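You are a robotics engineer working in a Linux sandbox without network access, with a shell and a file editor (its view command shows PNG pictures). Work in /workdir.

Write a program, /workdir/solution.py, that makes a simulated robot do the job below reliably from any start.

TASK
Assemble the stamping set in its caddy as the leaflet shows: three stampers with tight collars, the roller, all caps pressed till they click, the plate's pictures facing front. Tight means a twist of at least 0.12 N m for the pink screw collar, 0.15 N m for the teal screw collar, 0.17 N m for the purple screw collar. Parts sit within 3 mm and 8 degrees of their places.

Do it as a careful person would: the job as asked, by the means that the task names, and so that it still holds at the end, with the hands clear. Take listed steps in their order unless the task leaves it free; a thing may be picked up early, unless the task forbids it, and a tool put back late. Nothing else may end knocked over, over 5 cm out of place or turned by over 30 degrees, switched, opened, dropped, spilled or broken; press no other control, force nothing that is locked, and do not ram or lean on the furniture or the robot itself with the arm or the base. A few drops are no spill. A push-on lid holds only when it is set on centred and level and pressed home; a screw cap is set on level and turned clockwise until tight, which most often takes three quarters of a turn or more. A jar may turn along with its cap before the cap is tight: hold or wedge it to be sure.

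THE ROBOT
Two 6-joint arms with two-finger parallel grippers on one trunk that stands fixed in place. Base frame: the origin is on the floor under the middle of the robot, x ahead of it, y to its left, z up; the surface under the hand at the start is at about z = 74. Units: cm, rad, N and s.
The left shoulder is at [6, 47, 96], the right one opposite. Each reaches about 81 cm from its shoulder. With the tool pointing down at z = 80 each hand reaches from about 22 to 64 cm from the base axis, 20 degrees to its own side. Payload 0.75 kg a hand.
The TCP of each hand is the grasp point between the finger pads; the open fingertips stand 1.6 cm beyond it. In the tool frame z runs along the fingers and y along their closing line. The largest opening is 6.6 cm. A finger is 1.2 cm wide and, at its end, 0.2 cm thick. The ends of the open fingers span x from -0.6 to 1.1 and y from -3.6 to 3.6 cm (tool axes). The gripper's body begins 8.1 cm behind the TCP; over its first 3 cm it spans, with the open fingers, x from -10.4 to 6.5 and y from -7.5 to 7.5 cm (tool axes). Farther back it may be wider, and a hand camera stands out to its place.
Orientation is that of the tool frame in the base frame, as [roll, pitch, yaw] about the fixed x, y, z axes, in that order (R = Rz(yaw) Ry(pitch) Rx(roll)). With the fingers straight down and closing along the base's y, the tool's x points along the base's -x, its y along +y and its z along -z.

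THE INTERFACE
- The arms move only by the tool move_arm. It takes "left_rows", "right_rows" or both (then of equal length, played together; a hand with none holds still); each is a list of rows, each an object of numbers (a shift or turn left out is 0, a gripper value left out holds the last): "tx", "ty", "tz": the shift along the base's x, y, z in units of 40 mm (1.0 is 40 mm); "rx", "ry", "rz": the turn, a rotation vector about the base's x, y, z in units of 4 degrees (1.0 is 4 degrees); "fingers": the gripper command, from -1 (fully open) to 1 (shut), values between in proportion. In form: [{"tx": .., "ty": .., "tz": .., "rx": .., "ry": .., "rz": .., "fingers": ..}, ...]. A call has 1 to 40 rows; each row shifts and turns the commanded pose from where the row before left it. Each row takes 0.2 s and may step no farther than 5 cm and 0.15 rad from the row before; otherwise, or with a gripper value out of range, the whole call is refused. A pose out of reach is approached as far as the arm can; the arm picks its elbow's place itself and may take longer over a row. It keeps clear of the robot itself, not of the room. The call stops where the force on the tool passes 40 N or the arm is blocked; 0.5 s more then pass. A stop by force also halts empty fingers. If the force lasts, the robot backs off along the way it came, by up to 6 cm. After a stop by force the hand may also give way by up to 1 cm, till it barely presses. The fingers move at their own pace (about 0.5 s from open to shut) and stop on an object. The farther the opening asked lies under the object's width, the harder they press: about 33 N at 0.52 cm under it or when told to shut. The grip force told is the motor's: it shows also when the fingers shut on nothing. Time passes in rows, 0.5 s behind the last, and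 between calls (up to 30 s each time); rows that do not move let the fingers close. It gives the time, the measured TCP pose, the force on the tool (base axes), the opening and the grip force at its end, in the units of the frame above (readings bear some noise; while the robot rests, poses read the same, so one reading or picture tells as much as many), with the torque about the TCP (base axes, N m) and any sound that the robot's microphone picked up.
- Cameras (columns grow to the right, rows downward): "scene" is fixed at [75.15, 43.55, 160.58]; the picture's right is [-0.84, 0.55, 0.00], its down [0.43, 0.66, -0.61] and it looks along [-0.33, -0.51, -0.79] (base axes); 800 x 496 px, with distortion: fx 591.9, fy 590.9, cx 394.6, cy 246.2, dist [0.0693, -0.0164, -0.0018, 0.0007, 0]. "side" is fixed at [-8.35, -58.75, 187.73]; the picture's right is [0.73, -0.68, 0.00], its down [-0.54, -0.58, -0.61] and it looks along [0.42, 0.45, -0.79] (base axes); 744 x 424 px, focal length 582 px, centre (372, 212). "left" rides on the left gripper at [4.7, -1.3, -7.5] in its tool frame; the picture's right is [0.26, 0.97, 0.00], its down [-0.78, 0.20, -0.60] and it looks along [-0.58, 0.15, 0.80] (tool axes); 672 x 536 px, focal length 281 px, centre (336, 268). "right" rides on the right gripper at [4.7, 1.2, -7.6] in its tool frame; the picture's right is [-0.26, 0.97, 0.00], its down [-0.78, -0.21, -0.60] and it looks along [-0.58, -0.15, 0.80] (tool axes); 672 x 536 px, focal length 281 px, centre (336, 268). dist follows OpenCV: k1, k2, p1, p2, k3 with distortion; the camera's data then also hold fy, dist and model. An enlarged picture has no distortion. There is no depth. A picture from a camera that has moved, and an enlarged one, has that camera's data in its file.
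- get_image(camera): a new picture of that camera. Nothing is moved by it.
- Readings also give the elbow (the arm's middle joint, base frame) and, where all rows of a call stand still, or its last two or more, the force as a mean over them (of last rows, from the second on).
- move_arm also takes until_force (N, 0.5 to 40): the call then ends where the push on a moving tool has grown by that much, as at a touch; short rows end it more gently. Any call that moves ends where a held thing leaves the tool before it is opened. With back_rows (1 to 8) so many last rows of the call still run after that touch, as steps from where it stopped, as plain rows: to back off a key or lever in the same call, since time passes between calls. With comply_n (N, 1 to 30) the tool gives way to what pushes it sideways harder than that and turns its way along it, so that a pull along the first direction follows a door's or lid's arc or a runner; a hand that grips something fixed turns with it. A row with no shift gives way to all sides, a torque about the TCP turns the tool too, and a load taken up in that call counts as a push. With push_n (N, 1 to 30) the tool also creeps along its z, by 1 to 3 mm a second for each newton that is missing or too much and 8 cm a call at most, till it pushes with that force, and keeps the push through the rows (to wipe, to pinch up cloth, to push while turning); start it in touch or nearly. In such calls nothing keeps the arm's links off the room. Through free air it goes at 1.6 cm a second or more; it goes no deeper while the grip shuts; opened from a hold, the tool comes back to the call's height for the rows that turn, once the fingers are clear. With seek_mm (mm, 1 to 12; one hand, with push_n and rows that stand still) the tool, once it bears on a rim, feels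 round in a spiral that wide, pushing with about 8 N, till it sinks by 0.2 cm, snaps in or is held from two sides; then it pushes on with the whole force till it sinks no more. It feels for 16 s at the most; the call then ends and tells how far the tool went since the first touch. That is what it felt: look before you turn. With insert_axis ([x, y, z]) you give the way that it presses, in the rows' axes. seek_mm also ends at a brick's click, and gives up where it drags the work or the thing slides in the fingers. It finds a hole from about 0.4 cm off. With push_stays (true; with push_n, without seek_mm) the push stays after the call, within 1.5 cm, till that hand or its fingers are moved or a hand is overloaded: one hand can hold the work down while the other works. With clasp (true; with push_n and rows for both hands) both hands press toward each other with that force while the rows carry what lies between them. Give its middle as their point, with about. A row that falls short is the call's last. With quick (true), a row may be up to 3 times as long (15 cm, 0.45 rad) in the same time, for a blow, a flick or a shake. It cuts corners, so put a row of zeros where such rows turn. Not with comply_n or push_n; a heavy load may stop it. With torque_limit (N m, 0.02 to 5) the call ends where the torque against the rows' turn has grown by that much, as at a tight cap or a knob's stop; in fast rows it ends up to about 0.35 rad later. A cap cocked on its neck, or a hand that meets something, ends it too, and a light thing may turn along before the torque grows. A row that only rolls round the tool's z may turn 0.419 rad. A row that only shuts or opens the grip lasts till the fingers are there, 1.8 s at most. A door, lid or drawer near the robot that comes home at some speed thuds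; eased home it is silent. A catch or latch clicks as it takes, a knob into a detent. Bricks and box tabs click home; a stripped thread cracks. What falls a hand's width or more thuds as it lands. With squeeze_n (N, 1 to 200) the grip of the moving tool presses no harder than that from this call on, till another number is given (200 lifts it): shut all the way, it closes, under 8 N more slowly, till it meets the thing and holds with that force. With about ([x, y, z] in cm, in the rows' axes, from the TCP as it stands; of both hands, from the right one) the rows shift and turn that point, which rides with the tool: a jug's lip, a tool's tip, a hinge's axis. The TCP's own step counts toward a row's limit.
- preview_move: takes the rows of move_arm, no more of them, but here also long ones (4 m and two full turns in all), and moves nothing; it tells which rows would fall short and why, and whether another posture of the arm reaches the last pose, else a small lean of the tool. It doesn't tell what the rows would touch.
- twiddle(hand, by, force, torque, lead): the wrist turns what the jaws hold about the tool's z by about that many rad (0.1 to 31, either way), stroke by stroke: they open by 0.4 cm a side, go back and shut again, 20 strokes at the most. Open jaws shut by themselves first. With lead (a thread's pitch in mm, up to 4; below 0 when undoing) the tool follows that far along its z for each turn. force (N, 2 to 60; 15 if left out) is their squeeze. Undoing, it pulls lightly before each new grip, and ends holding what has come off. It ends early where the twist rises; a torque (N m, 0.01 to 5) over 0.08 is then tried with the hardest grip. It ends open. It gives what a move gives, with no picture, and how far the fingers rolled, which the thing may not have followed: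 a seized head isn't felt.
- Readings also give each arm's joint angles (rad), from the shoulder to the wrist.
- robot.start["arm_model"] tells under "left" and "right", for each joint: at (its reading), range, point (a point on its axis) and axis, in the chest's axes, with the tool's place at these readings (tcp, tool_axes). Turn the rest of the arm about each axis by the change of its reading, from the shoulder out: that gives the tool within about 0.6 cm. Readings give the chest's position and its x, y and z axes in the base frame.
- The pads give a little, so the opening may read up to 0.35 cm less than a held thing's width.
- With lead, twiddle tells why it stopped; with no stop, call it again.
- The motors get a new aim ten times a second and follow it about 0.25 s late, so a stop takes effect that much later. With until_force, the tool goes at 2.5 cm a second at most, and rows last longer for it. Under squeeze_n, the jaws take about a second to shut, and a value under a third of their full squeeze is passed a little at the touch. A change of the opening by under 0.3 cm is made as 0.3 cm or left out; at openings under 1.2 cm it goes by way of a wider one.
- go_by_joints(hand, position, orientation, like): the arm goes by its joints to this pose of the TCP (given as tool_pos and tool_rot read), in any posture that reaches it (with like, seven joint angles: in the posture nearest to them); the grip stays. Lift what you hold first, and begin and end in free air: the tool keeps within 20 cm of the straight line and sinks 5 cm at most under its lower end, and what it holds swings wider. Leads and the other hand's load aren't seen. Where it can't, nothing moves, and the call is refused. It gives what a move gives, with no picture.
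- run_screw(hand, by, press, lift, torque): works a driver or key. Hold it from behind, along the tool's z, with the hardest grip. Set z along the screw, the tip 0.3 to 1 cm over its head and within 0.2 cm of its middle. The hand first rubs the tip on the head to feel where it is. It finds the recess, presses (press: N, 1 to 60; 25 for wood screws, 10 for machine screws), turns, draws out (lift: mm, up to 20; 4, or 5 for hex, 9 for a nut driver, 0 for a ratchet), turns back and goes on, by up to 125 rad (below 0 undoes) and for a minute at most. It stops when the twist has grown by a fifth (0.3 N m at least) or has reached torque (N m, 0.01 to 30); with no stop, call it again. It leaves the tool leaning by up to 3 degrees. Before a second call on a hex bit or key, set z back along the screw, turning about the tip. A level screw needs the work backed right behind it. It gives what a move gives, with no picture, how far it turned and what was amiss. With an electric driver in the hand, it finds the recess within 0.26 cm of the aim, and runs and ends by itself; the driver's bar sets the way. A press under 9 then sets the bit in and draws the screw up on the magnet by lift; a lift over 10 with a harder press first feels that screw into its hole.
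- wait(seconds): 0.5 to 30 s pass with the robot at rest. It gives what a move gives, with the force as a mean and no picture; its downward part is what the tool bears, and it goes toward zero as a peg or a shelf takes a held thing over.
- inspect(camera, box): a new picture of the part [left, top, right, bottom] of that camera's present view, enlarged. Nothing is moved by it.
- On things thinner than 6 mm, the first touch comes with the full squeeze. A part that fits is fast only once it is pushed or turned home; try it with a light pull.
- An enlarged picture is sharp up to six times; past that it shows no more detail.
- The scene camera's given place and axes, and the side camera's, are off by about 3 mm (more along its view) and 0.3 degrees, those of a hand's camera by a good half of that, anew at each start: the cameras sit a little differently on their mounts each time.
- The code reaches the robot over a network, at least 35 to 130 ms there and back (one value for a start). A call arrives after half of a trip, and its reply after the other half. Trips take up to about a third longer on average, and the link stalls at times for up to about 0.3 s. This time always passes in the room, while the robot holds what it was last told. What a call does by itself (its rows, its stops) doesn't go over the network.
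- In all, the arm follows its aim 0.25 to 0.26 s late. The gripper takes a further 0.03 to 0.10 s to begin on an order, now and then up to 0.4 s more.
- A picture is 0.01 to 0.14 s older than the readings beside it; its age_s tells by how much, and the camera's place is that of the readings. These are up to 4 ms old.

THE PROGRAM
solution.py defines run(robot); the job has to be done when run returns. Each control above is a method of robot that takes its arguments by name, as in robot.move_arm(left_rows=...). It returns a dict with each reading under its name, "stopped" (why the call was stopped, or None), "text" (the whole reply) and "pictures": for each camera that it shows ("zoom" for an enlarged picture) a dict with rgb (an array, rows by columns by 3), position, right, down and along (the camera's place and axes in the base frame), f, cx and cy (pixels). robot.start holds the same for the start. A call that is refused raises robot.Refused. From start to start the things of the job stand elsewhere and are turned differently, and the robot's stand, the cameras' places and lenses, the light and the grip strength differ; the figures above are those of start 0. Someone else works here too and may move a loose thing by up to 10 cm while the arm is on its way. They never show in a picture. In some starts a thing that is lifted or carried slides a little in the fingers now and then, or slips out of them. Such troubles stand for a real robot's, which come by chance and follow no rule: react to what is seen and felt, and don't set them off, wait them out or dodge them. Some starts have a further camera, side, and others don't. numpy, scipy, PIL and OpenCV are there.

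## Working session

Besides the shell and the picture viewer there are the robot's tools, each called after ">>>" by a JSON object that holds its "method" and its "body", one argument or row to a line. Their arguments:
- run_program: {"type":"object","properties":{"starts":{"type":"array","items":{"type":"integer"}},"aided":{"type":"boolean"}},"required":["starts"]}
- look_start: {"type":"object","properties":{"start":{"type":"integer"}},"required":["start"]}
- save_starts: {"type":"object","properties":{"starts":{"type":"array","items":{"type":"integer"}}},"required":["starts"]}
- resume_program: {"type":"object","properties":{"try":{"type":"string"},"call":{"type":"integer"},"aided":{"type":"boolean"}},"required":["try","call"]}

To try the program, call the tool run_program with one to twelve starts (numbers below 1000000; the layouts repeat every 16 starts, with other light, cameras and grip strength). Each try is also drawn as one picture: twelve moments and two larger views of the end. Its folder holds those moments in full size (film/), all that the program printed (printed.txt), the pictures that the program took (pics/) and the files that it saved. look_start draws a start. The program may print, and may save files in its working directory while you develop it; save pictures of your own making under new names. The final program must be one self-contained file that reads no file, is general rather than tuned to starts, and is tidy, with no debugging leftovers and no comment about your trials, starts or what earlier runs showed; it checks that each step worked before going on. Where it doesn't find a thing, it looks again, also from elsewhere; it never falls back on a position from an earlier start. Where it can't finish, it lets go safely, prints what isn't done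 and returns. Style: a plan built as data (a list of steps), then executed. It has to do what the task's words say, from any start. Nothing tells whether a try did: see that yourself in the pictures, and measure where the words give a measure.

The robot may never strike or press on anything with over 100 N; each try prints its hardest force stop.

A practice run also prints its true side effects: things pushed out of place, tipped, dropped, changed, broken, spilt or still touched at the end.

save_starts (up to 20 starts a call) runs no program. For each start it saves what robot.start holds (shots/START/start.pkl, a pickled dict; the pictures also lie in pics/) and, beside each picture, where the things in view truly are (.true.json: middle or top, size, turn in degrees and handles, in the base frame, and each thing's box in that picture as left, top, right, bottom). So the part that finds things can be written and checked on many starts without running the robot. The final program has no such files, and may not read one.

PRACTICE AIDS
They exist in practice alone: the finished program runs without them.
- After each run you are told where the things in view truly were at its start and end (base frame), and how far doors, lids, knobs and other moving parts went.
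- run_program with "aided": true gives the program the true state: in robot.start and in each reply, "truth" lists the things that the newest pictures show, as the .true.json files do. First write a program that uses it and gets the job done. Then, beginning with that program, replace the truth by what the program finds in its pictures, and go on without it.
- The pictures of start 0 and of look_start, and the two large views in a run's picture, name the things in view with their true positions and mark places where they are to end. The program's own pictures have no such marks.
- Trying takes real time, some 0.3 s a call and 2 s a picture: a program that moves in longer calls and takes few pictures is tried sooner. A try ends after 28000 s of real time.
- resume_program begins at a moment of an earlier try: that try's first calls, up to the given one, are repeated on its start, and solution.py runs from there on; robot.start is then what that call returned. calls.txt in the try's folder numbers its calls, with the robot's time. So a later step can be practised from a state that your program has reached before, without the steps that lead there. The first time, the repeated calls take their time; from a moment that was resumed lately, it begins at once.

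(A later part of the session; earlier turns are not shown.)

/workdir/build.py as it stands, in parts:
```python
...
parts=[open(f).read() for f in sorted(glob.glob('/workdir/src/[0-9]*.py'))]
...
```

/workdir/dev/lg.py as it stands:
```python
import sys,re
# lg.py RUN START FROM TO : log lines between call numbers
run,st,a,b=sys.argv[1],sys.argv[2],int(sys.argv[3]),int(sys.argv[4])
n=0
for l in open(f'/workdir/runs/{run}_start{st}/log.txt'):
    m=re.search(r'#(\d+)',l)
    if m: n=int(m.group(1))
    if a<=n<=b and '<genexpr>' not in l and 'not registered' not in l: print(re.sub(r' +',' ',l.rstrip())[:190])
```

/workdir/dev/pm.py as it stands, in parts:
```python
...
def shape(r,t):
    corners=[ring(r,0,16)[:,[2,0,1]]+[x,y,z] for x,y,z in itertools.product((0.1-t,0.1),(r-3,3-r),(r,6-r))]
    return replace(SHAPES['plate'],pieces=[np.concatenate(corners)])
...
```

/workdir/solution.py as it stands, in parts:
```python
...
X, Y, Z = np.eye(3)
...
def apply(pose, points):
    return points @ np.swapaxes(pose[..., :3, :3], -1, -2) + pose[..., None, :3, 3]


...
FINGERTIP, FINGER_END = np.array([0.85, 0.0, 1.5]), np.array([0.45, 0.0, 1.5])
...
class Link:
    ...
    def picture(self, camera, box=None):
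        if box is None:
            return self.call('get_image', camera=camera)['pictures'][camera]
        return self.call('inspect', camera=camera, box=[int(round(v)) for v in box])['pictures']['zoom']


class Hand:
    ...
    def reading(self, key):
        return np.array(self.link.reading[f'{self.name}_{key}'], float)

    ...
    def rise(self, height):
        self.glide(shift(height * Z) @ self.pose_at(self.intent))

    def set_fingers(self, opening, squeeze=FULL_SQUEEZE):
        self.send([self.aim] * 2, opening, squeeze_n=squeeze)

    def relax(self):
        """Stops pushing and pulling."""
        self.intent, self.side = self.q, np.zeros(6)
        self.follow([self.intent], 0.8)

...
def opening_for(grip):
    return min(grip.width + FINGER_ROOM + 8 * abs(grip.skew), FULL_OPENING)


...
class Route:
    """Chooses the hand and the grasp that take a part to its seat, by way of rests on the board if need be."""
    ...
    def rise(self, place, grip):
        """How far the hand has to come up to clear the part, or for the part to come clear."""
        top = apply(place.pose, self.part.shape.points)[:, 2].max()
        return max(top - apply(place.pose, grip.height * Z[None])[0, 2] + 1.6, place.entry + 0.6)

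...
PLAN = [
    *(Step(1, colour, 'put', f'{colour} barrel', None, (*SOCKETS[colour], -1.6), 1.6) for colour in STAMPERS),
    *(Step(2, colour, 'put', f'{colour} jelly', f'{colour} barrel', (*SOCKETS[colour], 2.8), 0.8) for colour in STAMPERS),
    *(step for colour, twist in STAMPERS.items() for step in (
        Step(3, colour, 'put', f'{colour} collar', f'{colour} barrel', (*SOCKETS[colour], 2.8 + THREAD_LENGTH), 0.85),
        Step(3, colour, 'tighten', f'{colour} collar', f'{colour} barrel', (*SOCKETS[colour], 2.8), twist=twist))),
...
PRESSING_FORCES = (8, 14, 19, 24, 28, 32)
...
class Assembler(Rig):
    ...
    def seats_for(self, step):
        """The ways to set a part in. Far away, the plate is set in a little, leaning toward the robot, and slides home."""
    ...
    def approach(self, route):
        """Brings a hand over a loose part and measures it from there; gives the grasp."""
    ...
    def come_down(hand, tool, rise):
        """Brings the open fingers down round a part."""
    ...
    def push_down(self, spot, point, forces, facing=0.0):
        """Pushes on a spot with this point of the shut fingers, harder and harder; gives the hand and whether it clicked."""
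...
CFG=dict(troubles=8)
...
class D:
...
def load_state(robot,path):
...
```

```bash
cd /workdir; python dev/lg.py 041 92 1004 1085; sed -n '1004,1085p' runs/041_start92/calls.txt | cut -c1-220 | grep -n -i "snap\|heard" ; head -3 runs/041_start92/calls.txt | cut -c1-300; cat dev/rec*.py 2>/dev/null | head -150; ls dev src
```

```text
 #1004 measure_seated pink collar s0.83 sup0.89 moved [ 0.05 -0.05 0.02] err [ 0.07 -0.06 0.02] tilt 1/0
 => truth [51.6, 8.3, 80.8] tilt 0 yaw -64.0 off seat [-0.01 -0. -0. ]
STEP 12 put purple cap #1004 t1553
 grasp right tilt 30 az 63 camz -0.5 q [ 1.07 0.99 1.03 -0. 0.61 -0.04] h1.3 rise 2.3 1 0.7s
 #1014 locate s0.97 [37.26 10.12 75.85] err [-0.04 -0.02 0.05] tilt 0/0
 grasp right tilt 30 az 65 camz -0.5 q [ 1.06 0.99 1.03 0.03 0.61 -0.1 ] h1.3 rise 2.3 1 0.8s
 #1020 locate s0.97 [37.28 10.11 75.85] err [-0.02 -0.03 0.05] tilt 0/0
 #1026 down [0.02 0.35 0.42] [ 1.07 1. 1. 0.02 0.63 -0.1 ] F [ -8.2 -13.3 1.7]
 #1028 held s0.91 sup0.88 w4.35 foot [1.55 0.03 2.19] err [-0.04 0.02 0.11] tilt 0/0
 #1030 held s0.90 sup0.90 w4.35 foot [1.54 0.04 2.22] err [ 0.05 -0.03 0.06] tilt 1/0
 place seat right tilt 29 az 39 camz -0.5 q [ 0.76 0.77 1.22 -0.1 0.65 0.13]
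 #1035 held s0.84 sup0.81 w4.35 foot [1.55 0.04 2.24] err [ 0.08 -0. 0.06] tilt 1/1
 #1035 stray purple collar s0.79 sup0.65 moved [0.02 0.02 0.01] err [0.13 0.02 0.01] tilt 0/0
 #1044 held s0.87 sup0.82 w4.35 foot [1.56 0.05 2.25] err [0.11 0.04 0.04] tilt 1/0
 #1044 stray purple collar s0.85 sup0.78 moved [0.06 0.03 0.01] err [0.17 0.04 0.01] tilt 1/0
 #1053 held s0.83 sup0.76 w4.35 foot [1.56 0.05 2.24] err [ 0.07 -0.02 0.04] tilt 1/0
 #1053 stray purple collar s0.88 sup0.82 moved [0.01 0.01 0.01] err [0.11 0.02 0.01] tilt 0/0
 #1053 insert from [ 0.06 -0.03 1.48] [-0.2 0.6 -0.3] true [ 0. -0. 1.44]
 #1055 INS purple cap seat 0.05 F [2. 3. 6.] | 11 d-4,-10 | 15 d11,11
 #1057 move_arm heard: snap
 #1060 measure_seated purple cap s0.88 sup0.80 moved [0.07 0.03 0.03] err [ 0.07 0.03 -0. ] tilt 0/0
 => truth [51.6, -5.3, 82.3] tilt 0 yaw -116.0 off seat [ 0. -0. 0.03]
STEP 13 press purple cap #1060 t1642
 #1080 pushed [51.2 -5.15 83.25] right False
 #1082 measure_seated purple cap s0.77 sup0.63 moved [0.1 0. 0.03] err [ 0.21 0. -0.17] tilt 1/0
 => truth [51.5, -5.3, 82.3] tilt 0 yaw -115.0 off seat [-0.1 -0. 0.2]
STEP 14 put teal cap #1082 t1671
 grasp left tilt 21 az -119 camz -0.4 q [-0.92 0.89 1.19 -0.4 0.94 1.38] h1.3 rise 2.3 1 1.6s
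1 0.8 s go_by_joints
2 1.8 s move_arm
3 2.6 s go_by_joints
import pickle, time, json, traceback, os
np.set_printoptions(precision=2, suppress=True, linewidth=220)
NAMES={'pink stamper barrel':'pink barrel','teal stamper barrel':'teal barrel','purple stamper barrel':'purple barrel','small jelly head':'pink jelly','medium jelly head':'teal jelly','large jelly head':'purple jelly','pink screw collar':'pink collar','teal screw collar':'teal collar','purple screw collar':'purple collar','pink dust cap':'pink cap','teal dust cap':'teal cap','purple dust cap':'purple cap','roller handle':'handle','refill roll':'roll','yellow end cap':'end cap','winter picture plate':'plate'}
class D:
    busy=None; dirty=set(); n=0; tr={}; looks=[]; log=None; A=None; off=np.zeros(3); cfg={}; troubles=[]; notes=[]
def say(*a): print(*a,file=D.log,flush=True)
def wrapm(cls,name,before=None,after=None):
    raw=cls.__dict__[name]; static=isinstance(raw,staticmethod); f=getattr(cls,name)
    def g(*a,**k):
        if before: before(*a,**k)
        r=f(*a,**k)
        if after: after(r,*a,**k)
        return r
    setattr(cls,name,staticmethod(g) if static else g)
def terr(part,pose=None):
    t=D.tr.get(part.name); pose=part.pose if pose is None else pose
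    if not t or pose is None: return ''
    e=part.shape.middle_at(pose)-D.off-t['centre']; s=' err %s tilt %.0f/%d'%(e,np.degrees(np.arccos(np.clip(pose[2,2],-1,1))),t['tilt'])
    if part.shape.kind=='barrel' and t['tilt']<30: s+=' dyaw %.0f'%wrap(np.degrees(heading(pose[:3,0]))-t['yaw']-30,60)
    return s
def on_call(r,link,control,**k):
    D.n+=1
    if 'truth' in r:
        for t in r['truth']:
            n=NAMES.get(t['name'],t['name']); o=D.tr.get(n); D.tr[n]=t
            if o and n!=D.busy and n not in D.dirty and (norm(np.subtract(t['centre'],o['centre']))>.45 or abs(t['tilt']-o['tilt'])>10): say('   #%d MOVED'%D.n,n,o['centre'],o['tilt'],'->',t['centre'],t['tilt'])
            if n!=D.busy: D.dirty.discard(n)
    h=[l for l in r.get('text','').split('\n') if l.startswith('heard') or 'short' in l]
    if r.get('stopped') or h: say('   #%d'%D.n,control,'STOP' if r.get('stopped') else '',(r.get('stopped') or '')[:110],' / '.join(h)[:150])
wrapm(Link,'call',after=on_call)
def snapshot(A): return {n:(None if p.pose is None else p.pose.copy(),p.placed,p.score) for n,p in A.scene.parts.items()}
def on_look(v,A,h):
    D.looks.append(dict(n=D.n,hand=h.name,pose=v.pose,tool=h.pose,opening=h.opening,parts=snapshot(A),truth=dict(D.tr),caddy=A.scene.caddy,leaflet=A.scene.leaflet,held=h.part and h.part.name,off=D.off,q=h.q,gain=A.gains.get(h.name),hold=h.hold if h.part else None))
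    e=twist_to(h.model.predict(h.q)[0],v.pose)
    if not h.model.sightings or not np.allclose(h.model.sightings[-1][0],h.q): say('   #%d look %s: not registered'%(D.n,h.name))
    elif norm(e[:3])>.25: say('   #%d look %s fix'%(D.n,h.name),e[:3],np.degrees(e[3:]))
wrapm(Rig,'look',after=on_look)
wrapm(Scene,'slide_caddy',lambda S,p: say('   #%d caddy slid'%D.n,twist_to(S.caddy,p)))
def on_caddy(A,*a,**k):
    c=A.scene.board[:3,3]; D.off=c-np.r_[np.round((c[:2]-[53.5,-2])/5)*5+[53.5,-2],77.2]; D.t=time.time()
def on_survey(r,A,*a,**k):
    say(' #%d survey %.0fs'%(D.n,time.time()-D.t),'caddy',A.scene.caddy[:3,3],'leaflet',None if A.scene.leaflet is None else A.scene.leaflet[:2,3])
    for n,p in A.scene.parts.items():
        t=D.tr.get(n)
        if p.placed: continue
        if p.pose is None: say('    LOST',n,t and t['centre'])
        elif p.score<.7 or p.pose[2,2]<.98 or (t and norm(p.middle-D.off-t['centre'])>.6): say('    %s %s s%.2f az %.0f'%(n,p.middle,p.score,np.degrees(heading(p.pose[:3,2]))),terr(p))
wrapm(Rig,'survey',on_caddy,on_survey)
wrapm(Rig,'locate',after=lambda r,A,h,p,*a,**k: say('  #%d locate s%.2f'%(D.n,p.score),p.middle,terr(p)))
wrapm(Rig,'measure_held',after=lambda r,A,h,v,**k: say('  #%d held s%.2f sup%.2f w%.2f'%(D.n,r.score,r.support,h.opening),'foot',h.hold[:3,3],'slide %.1f'%h.slide if h.slide>.3 else '',terr(h.part)))
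import sys
def caller(k=3): return sys._getframe(k).f_code.co_name
def on_fit(r,F,v,p,pose,*a,**k):
    if caller() in('stray','tighten','measure_seated','judge','<genexpr>'): say('  #%d %s %s s%.2f sup%.2f moved'%(D.n,caller(),p.name,r.score,r.support),r.pose[:3,3]-pose[:3,3],terr(p,r.pose))
wrapm(Finder,'fit_standing',after=on_fit); wrapm(Finder,'fit_berthed',after=on_fit)
def on_pick(A,p,*a): D.busy=p.name; D.dirty.add(p.name)
wrapm(Assembler,'pick',on_pick)
wrapm(Assembler,'drag',on_pick,lambda r,A,p,g,m,pose: say('  #%d dragged'%D.n,p.middle,'w%.2f'%g.hand.opening))
def on_down(r,h,T,rise):
    e=(apply(h.pose,PAD[None])-apply(T,PAD[None]))[0]
    if norm(e)>.25 or D.cfg.get('verbose'): say('  #%d down'%D.n,e,h.q,'F',h.reading('contact_force'))
wrapm(Assembler,'come_down',after=on_down)
wrapm(Assembler,'back_off',lambda A:setattr(D,'busy',None))
def resid(h):
    m,half=sticking(h.intent); return ((h.q-(h.aim+m-h.side*half))*1e3).round()
def after_restate(r,h):
    if D.cfg.get('verbose') or not r or abs(resid(h)-D.r0).max()>12: say('     restate',r,h.name,D.r0,'->',resid(h))
wrapm(Hand,'restate',lambda h:setattr(D,'r0',resid(h)),after_restate)
def tool_text(h,T): return '%s tilt %.0f az %.0f camz %.1f q %s'%(h.name,np.degrees(np.arccos(-T[2,2])),np.degrees(heading(T[:3,2])),T[2,0],h.solve(T))
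wrapm(Route,'choose_grasp',lambda R:setattr(D,'t',time.time()),lambda g,R: say('  grasp',tool_text(g.hand,g.tool),'h%.1f'%g.grip.height,'skew %.0f'%np.degrees(g.grip.skew) if g.grip.skew else '','rise %.1f'%g.rise,len(R.places),'%.1fs'%(time.time()-D.t)))
wrapm(Route,'choose_place',after=lambda r,R,h,g,P: say('  place','NONE' if r[0] is None else ('seat' if r[0].is_seat else 'rest %s up %s v%.1f'%(r[1][:3,3],r[1][:3,2],r[0].value))+' '+tool_text(h,r[1]@inv(h.hold))))
_land=Hand.land
def land(h,goal,point=PAD,*a,**k):
    n=D.n; _land(h,goal,point,*a,**k); e=(apply(h.pose,point[None])-apply(goal,point[None]))[0]
    if norm(e[:2])>.15 or D.cfg.get('verbose'): say('     land',(D.n-n)//2,e,'trim',(h.trim*1e3).round())
Hand.land=land
def on_insert(A,h,P,g):
    D.notes.clear(); D.g=g; t=D.tr.get(h.part.name)
    say('  #%d insert from'%D.n,(h.pose@h.hold)[:3,3]-g[:3,3],np.degrees(twist_to(g,h.pose@h.hold)[3:]).round(1),'true',t and np.array(t['centre'])+D.off-h.part.shape.middle_at(g))
def inserted(r,A,h,P,g):
    say('  #%d INS %s %s %.2f'%(D.n,h.part.name,'seat' if P.is_seat else 'rest',r),'F',h.reading('contact_force').round(0),'|',' | '.join(D.notes)); D.notes.clear()
wrapm(Assembler,'insert',on_insert,inserted)
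wrapm(Assembler,'lower',after=lambda r,h,g,height,tw,push=0: D.notes.append(('PUSH ' if push else '')+'%.0f'%(100*(r-height))+' d%.0f,%.0f'%tuple(100*((h.pose@h.hold)[:2,3]-g[:2,3]))+(' tw%.0f'%np.degrees(tw) if tw else '')))
wrapm(Assembler,'line_up',after=lambda r,*a: r is None and say('  #%d NOT LINED UP'%D.n))
wrapm(Assembler,'resistance',after=lambda r,h: D.notes.append('%.2f'%r))
def on_stroke(r,A,h,c,*a): say('  #%d stroke %.0f w%.2f'%(D.n,np.degrees(A.turned[c]),h.opening),' '.join(D.notes),'TIGHT' if r else ''); D.notes.clear()
wrapm(Assembler,'stroke',lambda *a:D.notes.clear(),on_stroke)
wrapm(Assembler,'inspect',after=lambda v,A,s: say('  #%d inspect'%D.n,v.registered,v.eye))
wrapm(Assembler,'guide_home',after=lambda r,A,h,s: say('  #%d guided w%.2f pad'%(D.n,h.opening),apply(inv(A.seat_of(s))@h.pose,PAD[None])[0],'F',h.reading('contact_force')))
wrapm(Assembler,'push_down',after=lambda r,A,spot,*a,**k: say('  #%d pushed'%D.n,spot,r[0].name,r[1]))
wrapm(Finder,'fit_wedged',after=lambda r,F,v,p,seat: say('  #%d wedged s%.2f'%(D.n,r.score),p.shape.middle_at(inv(seat)@r.pose)-3*Z,np.degrees(twist_to(seat,r.pose)[3:5]).round(),terr(p,r.pose)))
def save_state(A,i):
    hs=[({k:v for k,v in h.__dict__.items() if k not in('link','model','part')},h.model.__dict__) for h in A.hands]
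    pickle.dump((D.n,hs,A.scene.caddy,A.scene.leaflet,snapshot(A),[PLAN.index(s) for s in A.done],{p.name:v for p,v in A.turned.items()},A.fixed_cameras,D.off,D.tr,[p.name for p in A.fast],{n:p.berths for n,p in A.scene.parts.items()},A.fixed_poses,A.scene.board,A.gains),open(f'state{i}_{D.n}.pkl','wb'))
def load_state(robot,path):
    D.n,hs,cad,lf,snap,done,turned,cams,D.off,D.tr,*more=pickle.load(open(path,'rb'))
    A=Assembler.__new__(Assembler); A.link=Link(robot); A.hands=[]; A.fixed_cameras=cams
    for a,b in hs:
        h=Hand.__new__(Hand); h.__dict__.update(a); h.__dict__.setdefault('parking',shift([15,21.*h.left,104])@tool_frame(-h.left*rad(71),0.)); h.link=A.link; h.part=None; h.hold_score=0; h.bumped=False; h.model=ArmModel.__new__(ArmModel); h.model.__dict__.update(b); A.hands.append(h)
    A.scene=Scene(cad); A.scene.leaflet=lf; A.finder=Finder(A.scene)
    for n,(pose,pl,sc) in snap.items(): p=A.scene.parts[n]; p.pose,p.placed,p.score=pose,pl,sc
    A.tries=Counter(); A.caddy_touched=True
    for n in CFG.get('tumbled',[]): A.scene.parts[n].tumbled=True
    A.fast={A.scene.parts[n] for n in (more[0] if more else [])}
    if more:
        for n,b in more[1].items(): A.scene.parts[n].berths=b
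    A.fixed_poses={}; A.gains=more[4] if len(more)>4 else {}
    if len(more)>2: A.fixed_poses,A.scene.board=more[2:4]
    A.done={PLAN[i] for i in done}; A.turned={A.scene.parts[n]:v for n,v in turned.items()}; A.prepare=lambda:None
    return A
class Halt(Exception): pass
def wrap_action(name):
    f=getattr(Assembler,name)
    def g(A,step):
        i=PLAN.index(step)
        if i<D.cfg.get('first',0) or i in D.cfg.get('skip',[]): return
        if step.stage>D.cfg.get('last',99): raise Halt()
        D.busy=step.part if name!='put' else None; save_state(A,i); say('STEP %d %s %s #%d t%.0f'%(i,name,step.part,D.n,A.link.reading['time']))
        try: f(A,step)
        except SETBACKS as t:
            if not isinstance(t,Trouble): say(traceback.format_exc())
            say(' TROUBLE #%d'%D.n,t); D.troubles.append('%d#%d %s'%(i,D.n,str(t)[:70]))
            if len(D.troubles)>=D.cfg.get('troubles',99): raise Halt()
            raise
        t=D.tr.get(step.part)
        if t: say('  => truth',t['centre'],'tilt',t['tilt'],'yaw',t['yaw'],'off seat',np.array(t['centre'])+D.off-A.seat_of(step)[:3,3]-A.scene.parts[step.part].shape.middle)
    setattr(Assembler,name,g)
for _n in('put','tighten','press','push_home'): wrap_action(_n)
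def run(robot):
    D.log=open('log.txt','w'); D.cfg=CFG; t0=time.time()
    D.tr={NAMES.get(t['name'],t['name']):t for t in robot.start.get('truth',[])}
    A=load_state(robot,CFG['state']) if CFG.get('state') else Assembler(robot)
    try: A.assemble()
    except Halt: pass
    except Exception: say(traceback.format_exc()); print(traceback.format_exc()[-600:])
    for h in A.hands:
        if not h.parked: print('not parked',h.name)
    pickle.dump(D.looks,open('looks.pkl','wb'))
    print('done',len(A.done),'of',len(PLAN),'calls',D.n,'real %.0f'%(time.time()-t0),D.troubles)
if CFG.get('joints'):
    wrapm(Hand,'send',after=lambda r,h,aims,*a,**k: say('      #%d %2d rows aim'%(D.n,len(aims)),(h.aim*1e3).round()[:3],'q-aim',((h.q-h.aim)*1e3).round(),'q-int',((h.q-h.intent)*1e3).round(),'read-q',((h.reading('joint angles')[[0,1,3,4,5,6]]-h.q)*1e3).round()[1:3],'side',h.side.round()[:3],'err',(h.pose-h.pose_at(h.intent))[:3,3]))
dev:
an1.py
an2.py
an3.py
an4.py
an5.py
an6.py
an7.py
an8.py
an9.py
base.py
c1.py
c2.py
cad.py
cal1.py
cal2.py
cal3.py
cp.py
dv.py
e1.py
eb.py
ed.py
exp.py
exp_body.py
far.py
gm.py
hd.py
hs.py
hue.py
ins.py
jd.py
je.py
jf.py
lg.py
lg1.py
lib.py
m1.py
m10.py
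m2.py
m3.py
m4.py
m5.py
m6.py
m7.py
m8.py
m9.py
mh.py
pc.py
pf.py
pk.py
pl.py
pm.py
po.py
pr.py
prof.py
pz.py
rec.py
rig.py
rl.py
sg.py
shp.py
shp2.py
slides.py
st.py
sv.py
sv2.py
sve.py
t1.py
t2.py
t3.py
t4.py
t5.py
t6.py
t7.py
t8.py
tmp_v.py
tz.py
u1.py
u2.py
u3.py
u4.py
u5.py
u6.py
ud.py
util.py
v1.py
v2.py
w1.py
w2.py
w3.py
w4.py
w5.py
x1.py
x2.py

src:
10_geometry.py
20_arm.py
30_view.py
35_caddy.py
40_parts.py
45_scene.py
46_find.py
50_hand.py
55_planner.py
60_rig.py
70_work.py
```

```bash
cd /workdir; cat > dev/sn.py <<'E'
import glob,re,sys
for f in sorted(glob.glob('/workdir/runs/0[34]*_start*/log.txt')):
    L=open(f).read().split('\n')
    step=None
    for i,l in enumerate(L):
        if l.startswith('STEP'): step=l
        if 'snap' in l and step and 'press' not in step:
            ctx=[x for x in L[max(i-1,0):i+9] if 'INS' in x or 'snap' in x or 'truth' in x or 'pushed' in x or 'STEP' in x]
            print(f.split('/')[3],step[:40]); 
            for x in ctx: print('     ',re.sub(r' +',' ',x)[:130])
E
python dev/sn.py | head -150
```

```text
034_start68 STEP 20 put end cap #1448 t2247
       #1481 INS end cap seat -0.03 F [2. 1. 4.] | 7 d4,-2
       #1483 move_arm heard: snap
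       => truth [51.5, -12.3, 86.7] tilt 0 yaw 173.0 off seat [-0.1 0. -0.1]
      STEP 21 press end cap #1486 t2299
       => truth [51.5, -12.3, 86.7] tilt 0 yaw 173.0 off seat [-0.1 0. 0. ]
      STEP 22 put plate #1486 t2299
034_start76 STEP 20 put end cap #1923 t3060
       #1956 INS end cap seat -0.03 F [3. 4. 6.] | 7 d-3,8
       #1958 move_arm heard: snap
       => truth [50.8, -11.7, 86.7] tilt 0 yaw 154.0 off seat [-0.1 0.07 -0.1 ]
      STEP 21 press end cap #1961 t3116
       => truth [50.8, -11.7, 86.7] tilt 0 yaw 154.0 off seat [-0.1 0.07 -0. ]
      STEP 22 put plate #1961 t3116
034_start77 STEP 20 put end cap #1311 t1994
       #1342 INS end cap seat 0.04 F [4. 4. 8.] | 14 d2,-1
       #1344 move_arm heard: snap
       => truth [46.6, -17.4, 86.7] tilt 0 yaw -149.0 off seat [ 0.01 -0.1 -0.1 ]
      STEP 21 press end cap #1347 t2046
       => truth [46.6, -17.4, 86.7] tilt 0 yaw -149.0 off seat [ 0.01 -0.1 0. ]
      STEP 22 put plate #1347 t2046
034_start78 STEP 20 put end cap #1067 t1636
       #1094 INS end cap seat 0.06 F [-1. -1. 6.] | 16 d-7,2
       #1096 move_arm heard: snap
       => truth [46.3, -17.3, 86.7] tilt 0 yaw 103.0 off seat [-0.34 0.01 -0.1 ]
      STEP 21 press end cap #1099 t1681
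       => truth [46.3, -17.3, 86.7] tilt 0 yaw 103.0 off seat [-0.34 0.01 0. ]
      STEP 22 put plate #1099 t1681
040_start80 STEP 20 put end cap #1330 t2102
       #1359 INS end cap seat -0.11 F [8. 7. 8.] | -1 d11,13
       #1361 move_arm heard: snap
       => truth [51.5, -12.3, 86.7] tilt 0 yaw 129.0 off seat [-0.13 0.01 -0.1 ]
      STEP 21 press end cap #1364 t2155
       => truth [51.5, -12.3, 86.7] tilt 0 yaw 129.0 off seat [-0.13 0.01 -0. ]
      STEP 22 put plate #1364 t2155
040_start89 STEP 16 put pink cap #1101 t1701
       #1131 INS pink cap seat 0.01 F [-4. -5. 4.] | -9 d-2,-7 | 11 d2,6
       #1133 move_arm heard: snap
       => truth [46.6, 3.3, 82.3] tilt 0 yaw 26.0 off seat [0.03 0.01 0.03]
      STEP 17 press pink cap #1136 t1753
       => truth [46.6, 3.3, 82.3] tilt 0 yaw 26.0 off seat [0.03 0.01 0.2 ]
      STEP 18 put handle #1136 t1753
041_start124 STEP 12 put purple cap #1069 t1665
       #1101 INS purple cap seat 0.06 F [1. 1. 6.] | 3 d1,2 | 16 d7,5
       #1103 move_arm heard: snap
       => truth [51.6, -5.3, 82.3] tilt 0 yaw -118.0 off seat [ 0.01 -0. 0.03]
      STEP 13 press purple cap #1106 t1718
       #1124 pushed [51.65 -4.99 83.25] right False
       => truth [51.5, -5.3, 82.3] tilt 0 yaw -118.0 off seat [-0.09 -0. 0.2 ]
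      STEP 14 put teal cap #1126 t1744
041_start130 STEP 20 put end cap #1239 t1955
       #1275 INS end cap seat -0.04 F [ 8. 8. 10.] | 6 d2,6
       #1276 move_arm heard: snap
       => truth [46.3, -17.3, 86.6] tilt 0 yaw 101.0 off seat [ 0.02 0.04 -0.2 ]
      STEP 21 press end cap #1280 t2020
       #1297 pushed [ 46.33 -17.54 87.4 ] right False
       => truth [46.3, -17.3, 86.6] tilt 0 yaw 101.0 off seat [ 0.02 0.04 -0.1 ]
      STEP 22 put plate #1299 t2044
041_start92 STEP 12 put purple cap #1004 t1553
       #1055 INS purple cap seat 0.05 F [2. 3. 6.] | 11 d-4,-10 | 15 d11,11
       #1057 move_arm heard: snap
       => truth [51.6, -5.3, 82.3] tilt 0 yaw -116.0 off seat [ 0. -0. 0.03]
      STEP 13 press purple cap #1060 t1642
       #1080 pushed [51.2 -5.15 83.25] right False
       => truth [51.5, -5.3, 82.3] tilt 0 yaw -115.0 off seat [-0.1 -0. 0.2]
      STEP 14 put teal cap #1082 t1671
```

```bash
cd /workdir; cat build.py; cat src/55_planner.py
```

```text
import glob,sys
parts=[open(f).read() for f in sorted(glob.glob('/workdir/src/[0-9]*.py'))]
body=''.join(parts).rstrip()+'\n'
open('/workdir/dev/lib.py','w').write(body)
if len(sys.argv)>1:
    extra='' if sys.argv[1]=='final' else '\n\nCFG=dict(%s)\n'%(sys.argv[2] if len(sys.argv)>2 else '')+open(f'/workdir/dev/{sys.argv[1]}.py').read()
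    open('/workdir/solution.py','w').write(body+extra)
# ---------------------------------------------------------------- choosing grasps

SPINS, LEANS = rad(np.arange(0, 360, 15)), rad(np.arange(-150, 151, 7.5))
MOST_TILT, MOST_SKEW, FINGER_ROOM, REGRASP_COST = rad(62), rad(12), 1.7, 7.0
FAR_AWAY, DRAG_HEIGHT = 70.0, 0.3
# An elbow that is bent less than this moves the hand in jerks.
SUPPLE_ELBOW = 0.85
JOINT_COMFORT = np.array([0.2, 0.2, 0.3, 0.8, 0.3, 0.4])


def opening_for(grip):
    return min(grip.width + FINGER_ROOM + 8 * abs(grip.skew), FULL_OPENING)


def lookout(tool, rise):
    """A pose this much higher than the tool's, from which its camera still sees what lay between the fingers."""
    return shift(rise * (1 + 0.5 * tool[..., 2, 2:3]) * Z) @ tool @ shift(-0.5 * rise * Z)


def squeeze_cost(room, least, ample, weight):
    return np.where(room < least, np.inf, weight * ramp(room, ample, least) ** 2)


def station_cost(scene, hand, tools, opening, rise, stack, carried=None, strained=False):
    """How bad it is to bring the tool straight down, from this high, to each of these poses.

    The parts of the stack are the ones worked on; the fingers may come close to them.
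    Strained, the arm goes right up to its joints' limits and the camera's housing may graze the caddy.
    """
    tilts = np.arccos(np.clip(-tools[:, 2, 2], -1, 1))
    costs = np.where(tilts > MOST_TILT, np.inf, 0.6 * (tilts / MOST_TILT) ** 2 + 4 * np.abs(tools[:, 2, 1]))
    outline, worst = gripper_points(opening), np.zeros(len(tools))
    give = 0.7 * strained * (outline[:, 0] > 6)
    for station in (tools, shift(0.4 * rise * Z) @ tools, shift(rise * Z) @ tools, lookout(tools, rise + 2)):
        alive = np.flatnonzero(np.isfinite(costs + worst))
        q = hand.model.solve(station[alive])
        cost = squeeze_cost((np.minimum(q - JOINT_LOW, JOINT_HIGH - q) + 0.032 * strained) / JOINT_COMFORT, 0, 1, 2.5).sum(1)
        reached = np.isfinite(cost)
        points = apply(station[alive[reached]], outline)
        cost[reached] += squeeze_cost((scene.over_ground(points, stack) + give).min(1), 0.1, 0.45 + 0.7 * strained, 3)
        cost[reached] += squeeze_cost(scene.to_obstacles(points, [carried, *stack], 1.6).min(1), 0.25, 1.6, 5)
        worst[alive] = np.maximum(worst[alive], cost)
    return costs + worst


def grasps_on(shape, mount):
    """Tool poses in a part's frame, by grip, spin and lean, and what speaks against each.

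    The plate is held flat between the pads, best so that the camera on this mount sees all of its lower edge.
    """
    poses, costs = [], []
    for grip in shape.grips:
        tools = shift(grip.height * Z + grip.aside * Y) @ tool_frame(SPINS[:, None], LEANS) @ shift(-PAD - grip.short * Z)
        fits = shape_distance(shape, np.eye(4), apply(tools, finger_points(grip.width + 0.2))).min(-1) > 0
        cost = grip.cost
        if shape.kind == 'plate':
            fits &= np.abs(tools[..., 0, 1]) > 0.99
            corners = apply(inv(tools @ mount), np.array([-3 * Y, 3 * Y]))
            cost = cost + 3 * ramp(np.arctan2(-corners[..., 1], corners[..., 2]).max(-1), rad(37), rad(46))
        poses.append(tools)
        costs.append(np.where(fits, cost, np.inf))
    return np.array(poses), np.array(costs)


@dataclass(eq=False)
class Place:
    """Where a part may be put: its pose, how deep it sinks in there, on what, and the cost still to come."""
    pose: np.ndarray
    entry: float = 0.0
    stack: tuple = ()
    value: float = 0.0
    is_seat: bool = False


@dataclass
class Grasp:
    hand: Hand
    tool: np.ndarray
    grip: Grip
    rise: float
    strained: bool = False


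class Route:
    """Chooses the hand and the grasp that take a part to its seat, by way of rests on the board if need be."""

    def __init__(self, scene, hands, part, seats):
        self.scene, self.hands, self.part, self.places = scene, hands, part, list(seats)
        self.grasps, self.dislikes = grasps_on(part.shape, hands[0].model.mount)
        self.onward = np.min([self.fold(self.table(seat)) + seat.value for seat in seats], 0)

    def rise(self, place, grip):
        """How far the hand has to come up to clear the part, or for the part to come clear."""
        top = apply(place.pose, self.part.shape.points)[:, 2].max()
        return max(top - apply(place.pose, grip.height * Z[None])[0, 2] + 1.6, place.entry + 0.6)

    def cost(self, hand, place, tools, grip):
        there = Part(self.part.name, self.part.shape, place.pose)

        def station(poses):
            return station_cost(self.scene, hand, poses, opening_for(grip), self.rise(place, grip),
                                (there, *place.stack), self.part)

        costs = station(tools)
        if place.is_seat:
            sight = unit(tools[:, :3, :3] @ (hand.model.mount[:3, 3] - PAD))
            costs += np.minimum(((np.arcsin(sight[:, 2]) - rad(38)) / rad(25)) ** 2, 2.5)
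            costs += ramp(tools[:, 2, 0], 0, 0.5) + 1.5 * ramp(tools[:, 2, 2], -0.75, -0.45)
            if self.part.shape.kind in ('collar', 'cap'):
                costs += 12 * ramp(hand.model.solve(tools)[:, 2], SUPPLE_ELBOW, SUPPLE_ELBOW - 0.25)
            if self.part.shape.kind == 'collar':
                for angle, most in ((-45, 3), (-80, 1)):
                    costs += np.minimum(station(place.pose @ turn(Z, rad(angle)) @ inv(place.pose) @ tools), most)
        return costs

    def table(self, place):
        """The cost of every hand and grasp for the part in this place."""
        costs = np.full((len(self.hands), *self.dislikes.shape), np.inf)
        for (h, hand), (g, grip) in itertools.product(enumerate(self.hands), enumerate(self.part.shape.grips)):
            usable = np.isfinite(self.dislikes[g])
            costs[h, g][usable] = self.cost(hand, place, place.pose @ self.grasps[g][usable], grip)
        return costs

    def fold(self, costs):
        """The costs if the part may be put down with any spin that leaves it the same."""
        period = max(1, round(self.part.shape.symmetry / SPINS[1]))
        return np.tile(costs.reshape(*costs.shape[:2], -1, period, len(LEANS)).min(2), (len(SPINS) // period, 1))

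    def free_spots(self):
        """A few spots on the board with the most room round them."""
        grid = np.array(list(itertools.product(np.arange(-17, 7, 1.5), np.arange(-28, 29, 2.0), [BOARD_TOP])))
        spots = apply(self.scene.board, grid)
        room = np.min([self.scene.to_obstacles(spots + Z, [self.part], 7.0), -self.scene.inset(CADDY_BOX, spots),
                       self.scene.inset(BOARD_BOX, spots) + 1], 0)
        chosen = []
        for index in np.argsort(-room):
            if room[index] > self.part.shape.radius + 1 and all(norm(spots[index] - spot) > 9 for spot in chosen):
                chosen.append(spots[index])
        return chosen[:5]

    def add_rests(self, tilts):
        """Brings rests on the board into play, each valued by the cheapest way on from there."""
        shape, rests = self.part.shape, []
        for spot, tilt in itertools.product(self.free_spots(), tilts):
            for yaw in rad(np.arange(0, 360, 30)) if tilt else [0.0]:
                pose = shape.resting(spot, rad(tilt), yaw)
                points = apply(pose, shape.points)
                if min(self.scene.to_obstacles(points, [self.part]).min(), -self.scene.inset(CADDY_BOX, points).max(),
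                       self.scene.inset(BOARD_BOX, points).min() + 0.5) > 0.8:
                    rests.append(Place(pose))
        tables = [self.table(rest) for rest in rests]
        for _ in range(3):
            for rest, table in zip(rests, tables):
                rest.value = (table + self.dislikes + self.onward).min() + REGRASP_COST * (1 if rest.pose[2, 2] > 0.9 else 1.3)
                self.onward = np.minimum(self.onward, self.fold(table) + rest.value)
        self.places += [rest for rest in rests if np.isfinite(rest.value)]

    def choose_grasp(self):
        """The best grasp for the part as it lies; a hand that is at work likes to stay as it is."""
        place, shape = self.origin(), self.part.shape
        taking = self.table(place) + self.dislikes
        for h, hand in enumerate(self.hands):
            if not hand.parked and norm(hand.pose[:3, 3] - self.part.middle) < 15:
                turned = norm(twist_to(hand.pose, place.pose @ self.grasps)[..., 3:], axis=-1)
                taking[h] += np.minimum(2 * turned, 1.0) - 1.0
        if (taking + self.onward).min() > REGRASP_COST + 3 and all(place.is_seat for place in self.places):
            self.add_rests([tilt for tilt in shape.rests[:2] if tilt == 0 or place.pose[2, 2] < 0.7])
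        totals = taking + self.onward
        if not np.isfinite(totals.min()):
            return self.strained_grasp(place)
        h, g, s, k = np.unravel_index(totals.argmin(), totals.shape)
        return Grasp(self.hands[h], place.pose @ self.grasps[g, s, k], shape.grips[g], self.rise(place, shape.grips[g]))

    def strained_grasp(self, place):
        """A grasp at the very limit of reach. It may come askew to the part, good enough to fetch it nearer."""
        shape = self.part.shape
        frames = tool_frame(*np.meshgrid(rad(np.arange(0, 360, 5)), rad(np.arange(-60, 61, 2)), rad(np.arange(-40, 41, 8))))
        skews = np.arcsin(np.clip(frames[..., :3, 1] @ place.pose[:3, 2], -1, 1))
        frames, skews = frames[np.abs(skews) < rad(45)], skews[np.abs(skews) < rad(45)]
        stack = (Part(self.part.name, shape, place.pose), *place.stack)
        for short in (0.2, 0.5, 0.8, 1.1):
            options = []
            for hand, grip in itertools.product(self.hands, shape.grips if shape.kind != 'plate' else []):
                heights, rise = grip.height + (shape.height / 2 - grip.height) * np.abs(skews) / rad(100), self.rise(place, grip)
                tools = shift(apply(place.pose, heights[:, None] * Z) + 0.3 * Z) @ frames @ shift(-PAD - short * Z)
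                costs = station_cost(self.scene, hand, tools, FULL_OPENING, rise, stack, self.part, True) + (skews / MOST_SKEW) ** 2
                best = costs.argmin()
                options.append((costs[best], Grasp(hand, tools[best], replace(grip, height=heights[best], skew=skews[best]), rise, True)))
            cost, grasp = min(options, key=lambda option: option[0], default=(np.inf, None))
            if np.isfinite(cost):
                return grasp
        raise Trouble(f'no grasp takes the {self.part.name} to its place')

    def choose_drag(self, grasp):
        """The level move that brings a far part nearest to the hand's shoulder by a free way, and its pose then; or None."""
        part, hand, pad = self.part, grasp.hand, apply(grasp.tool, PAD[None])[0]
        if not grasp.strained or norm(pad - hand.model.shoulder) < FAR_AWAY:
            return None
        squared = shift(pad) @ turn(unit(np.cross(grasp.tool[:3, 1], part.pose[:3, 2])), grasp.grip.skew) @ shift(-pad) @ part.pose
        twists = np.array(list(itertools.product(range(-8, 9), range(-8, 9), [0], [0], [0], (0, -0.2, 0.2, -0.4, 0.4))))
        gains = norm(pad - hand.model.shoulder) - norm(pad + twists[:, :3] - hand.model.shoulder, axis=1)
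        merits = gains - 0.1 * norm(twists[:, :3], axis=1) ** 1.5 - np.abs(twists[:, 5])
        for twist in twists[np.argsort(-merits)[:np.sum(merits > 0.3)]]:
            moves = nudge(shift(pad), np.linspace(0, 1, 9)[:, None] * twist) @ shift(DRAG_HEIGHT * Z - pad)
            points = apply(moves @ squared, part.shape.points)
            room = np.minimum(self.scene.over_ground(points), self.scene.to_obstacles(points, [part])).min(1)
            if room.min() > min(room[0], DRAG_HEIGHT) - 0.1 and np.isfinite(
                    station_cost(self.scene, hand, moves[2:] @ grasp.tool, FULL_OPENING, 0.5, (), part, True)).all():
                return moves[-1], shift(-DRAG_HEIGHT * Z) @ moves[-1] @ squared
        return None

    def origin(self):
        """The part's present place; it may stand in a holder or sit askew in its seat."""
        seat = self.places[0]
        if self.part.shape.alike(seat.pose, self.part.pose):
            return Place(self.part.pose, seat.entry, seat.stack, value=100.0)
        return Place(self.part.pose, 2.0 if self.scene.to_holders(self.part.pose[:3, 3]) < 0.5 else 0.0, value=100.0)

    def choose_place(self, hand, grip, places):
        """The best of these places for the part as it is held, and the pose that it is to have there."""
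        shape, best = self.part.shape, (np.inf, None, None)
        for place in sorted(places, key=lambda place: place.value):
            if place.value < best[0]:
                keyed = shape.symmetry and (place.entry or shape.kind == 'plate')
                spins = turn(Z, np.arange(0, 2 * np.pi - 0.01, shape.symmetry if keyed else rad(7.5)))
                costs = self.cost(hand, place, place.pose @ spins @ inv(hand.hold), grip) + place.value
                if costs.min() < best[0]:
                    best = (costs.min(), place, place.pose @ spins[costs.argmin()])
        return best[1:]


def work_poses(scene, hand, spot, point, opening, stack):
    """Tool poses, by tilt and azimuth, that put a point of the tool on a spot, and their costs."""
    azimuths = heading(spot - hand.model.shoulder) + rad(np.arange(-90, 91, 7.5))
    tools = shift(spot) @ tool_frame(azimuths, rad(np.arange(10, 41, 6))[:, None]) @ shift(-point)
    costs = station_cost(scene, hand, tools.reshape(-1, 4, 4), opening, 2.5, stack)
    return tools, costs.reshape(tools.shape[:2])


def choose_stroke(scene, hands, spot, opening, stack):
    """The hand, its first pose and the angle for clockwise strokes about the vertical through a spot."""
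    options = []
    for hand in hands:
        tools, costs = work_poses(scene, hand, spot, PAD, opening, stack)
        for steps in (4, 6, 8, 10, 12, 14):
            worst = np.lib.stride_tricks.sliding_window_view(costs, steps + 1, axis=1).max(-1)
            tilt, last = np.unravel_index(worst.argmin(), worst.shape)
            options.append((worst.min() + 30 / steps, hand, tools[tilt, last + steps], steps * rad(7.5)))
    cost, *choice = min(options, key=lambda option: option[0])
    if not np.isfinite(cost):
        raise Trouble('no hand has room to turn the collar')
    return choice


def choose_press(scene, hands, spot, stack, point=FINGERTIP, facing=0.0):
    """The hand and its pose for pressing a spot with the shut fingers; facing weighs the wish to come from the front."""
    options = []
    for hand in hands:
        tools, costs = work_poses(scene, hand, spot + 0.6 * Z, point, 0.0, stack)
        costs += facing * heading(tools[..., :3, 2]) ** 2
        options.append((costs.min(), hand, shift(-0.6 * Z) @ tools[np.unravel_index(costs.argmin(), costs.shape)]))
    cost, *choice = min(options, key=lambda option: option[0])
    if not np.isfinite(cost):
        raise Trouble('no hand has room to press')
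    return choice
```

```bash
cd /workdir; python build.py rec "troubles=4,state='/workdir/runs/041_start92/state14_1082.pkl'"; cat >> solution.py <<'E'

def run(robot):
    D.log=open('log.txt','w'); D.cfg=CFG
    A=load_state(robot,CFG['state'])
    def show(tag,h):
        A.link.picture(h.name); A.link.picture('scene')
        print(tag,D.n,[(n,D.tr[n]['centre'],D.tr[n]['tilt']) for n in ('purple cap','purple collar','purple barrel')],h.reading('contact_force'),A.link.sounds)
    step=PLAN[13]; cap=A.scene.parts['purple cap']
    route=Route(A.scene,A.hands,cap,A.seats_for(PLAN[12]))
    g=A.approach(route); h=g.hand
    show('before',h)
    A.come_down(h,g.tool,g.rise); h.set_fingers(0.0,20); show('gripped',h)
    for i in range(3):
        h.rise(0.4); show('lift',h)
    h.rise(-1.2); show('down',h)
    h.relax(); h.set_fingers(opening_for(g.grip)); h.rise(3); show('released',h)
    print(A.push_down(apply(cap.pose, cap.shape.height * Z[None])[0],FINGERTIP,PRESSING_FORCES)[1]); show('pressed',h)
E
```

```text
(no output)
```

>>> {"method": "resume_program", "body": {
  "try": "041_start92",
  "call": 1082,
  "aided": true
}}

```text
start 92: the program ran to its end; ended at 1722 s after 54 calls; force stops 0; side effects: none; picture: runs/042_start92/film.png
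truly, at the start (base frame, cm): pink stamper barrel middle [65.3, 19.3, 76.6], turned 155.0 degrees; small jelly head middle [45.5, 11.3, 76.0], turned -48.0 degrees; teal stamper barrel middle [66.3, 3.5, 75.6], turned 100.0 degrees; medium jelly head middle [34.7, 23.2, 76.0], turned 101.0 degrees; purple stamper barrel middle [43.0, 18.9, 77.4], turned -127.0 degrees; large jelly head middle [51.1, 24.1, 76.0], turned 99.0 degrees; roller handle middle [66.8, -33.5, 79.8], turned -13.0 degrees; refill roll middle [51.7, -29.2, 77.2], turned -90.0 degrees; winter picture plate middle [37.4, -11.5, 77.8], turned -90.0 degrees; pink screw collar middle [59.0, -21.0, 75.6], turned -90.0 degrees; pink dust cap middle [37.3, -29.5, 75.8], turned -90.0 degrees; teal screw collar middle [44.5, -29.5, 75.6], turned -90.0 degrees; teal dust cap middle [35.6, -1.2, 75.8], turned -42.0 degrees; purple screw collar middle [44.5, -21.2, 75.6], turned -90.0 degrees; purple dust cap middle [37.7, 10.0, 75.8], turned -90.0 degrees; yellow end cap middle [51.7, -21.2, 75.4], turned -90.0 degrees
truly, at the end (base frame, cm): pink stamper barrel middle [51.5, 8.3, 78.2], turned 146.0 degrees; small jelly head middle [51.5, 8.3, 81.2], turned -71.0 degrees; teal stamper barrel middle [51.5, 1.9, 78.2], turned 27.0 degrees; medium jelly head middle [51.5, 1.8, 81.2], turned -6.0 degrees; purple stamper barrel middle [51.3, -5.5, 78.4], turned -90.0 degrees; large jelly head middle [51.1, -5.7, 81.4], turned 35.0 degrees; roller handle middle [66.8, -33.5, 79.8], turned -13.0 degrees; refill roll middle [51.7, -29.2, 77.2], turned -90.0 degrees; winter picture plate middle [37.5, -11.5, 77.8], turned -90.0 degrees; pink screw collar middle [51.5, 8.3, 80.8], turned -63.0 degrees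; pink dust cap middle [37.3, -29.5, 75.8], turned -90.0 degrees; teal screw collar middle [51.5, 1.9, 80.8], turned 26.0 degrees; teal dust cap middle [35.6, -1.2, 75.8], turned -42.0 degrees; purple screw collar middle [51.1, -5.7, 81.0], turned -35.0 degrees; purple dust cap middle [51.1, -5.8, 82.4], turned -115.0 degrees; yellow end cap middle [51.7, -21.2, 75.4], turned -90.0 degrees
before 1094 [('purple cap', [51.5, -5.3, 82.3], 0), ('purple collar', [51.5, -5.3, 80.8], 0), ('purple barrel', [51.5, -5.3, 78.2], 0)] [1.8 2.  4.2] []
gripped 1101 [('purple cap', [51.5, -5.3, 82.2], 0), ('purple collar', [51.5, -5.3, 80.8], 0), ('purple barrel', [51.5, -5.3, 78.2], 0)] [-3.8 -4.5  2.2] []
lift 1104 [('purple cap', [51.4, -5.3, 82.5], 1), ('purple collar', [51.4, -5.3, 81.0], 1), ('purple barrel', [51.5, -5.3, 78.4], 1)] [ 9.6 10.6 -4.4] []
lift 1107 [('purple cap', [51.5, -5.3, 83.0], 1), ('purple collar', [51.4, -5.3, 81.5], 1), ('purple barrel', [51.5, -5.3, 78.9], 1)] [11.1 11.1 -4.5] []
lift 1110 [('purple cap', [51.5, -5.2, 83.5], 0), ('purple collar', [51.5, -5.2, 82.1], 0), ('purple barrel', [51.5, -5.2, 79.5], 0)] [ 6.   6.9 -5.3] []
down 1113 [('purple cap', [51.8, -5.1, 83.5], 1), ('purple collar', [51.8, -5.2, 82.1], 1), ('purple barrel', [51.7, -5.2, 79.5], 1)] [ 1.2  0.5 11.4] []
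released 1118 [('purple cap', [50.4, -5.5, 82.7], 11), ('purple collar', [50.7, -5.5, 81.2], 11), ('purple barrel', [51.1, -5.4, 78.7], 11)] [ 0.2  0.4 -5.5] []
False
pressed 1136 [('purple cap', [51.1, -5.8, 82.4], 6), ('purple collar', [51.1, -5.7, 81.0], 6), ('purple barrel', [51.3, -5.5, 78.4], 6)] [15.7 15.9 -0.1] []
```

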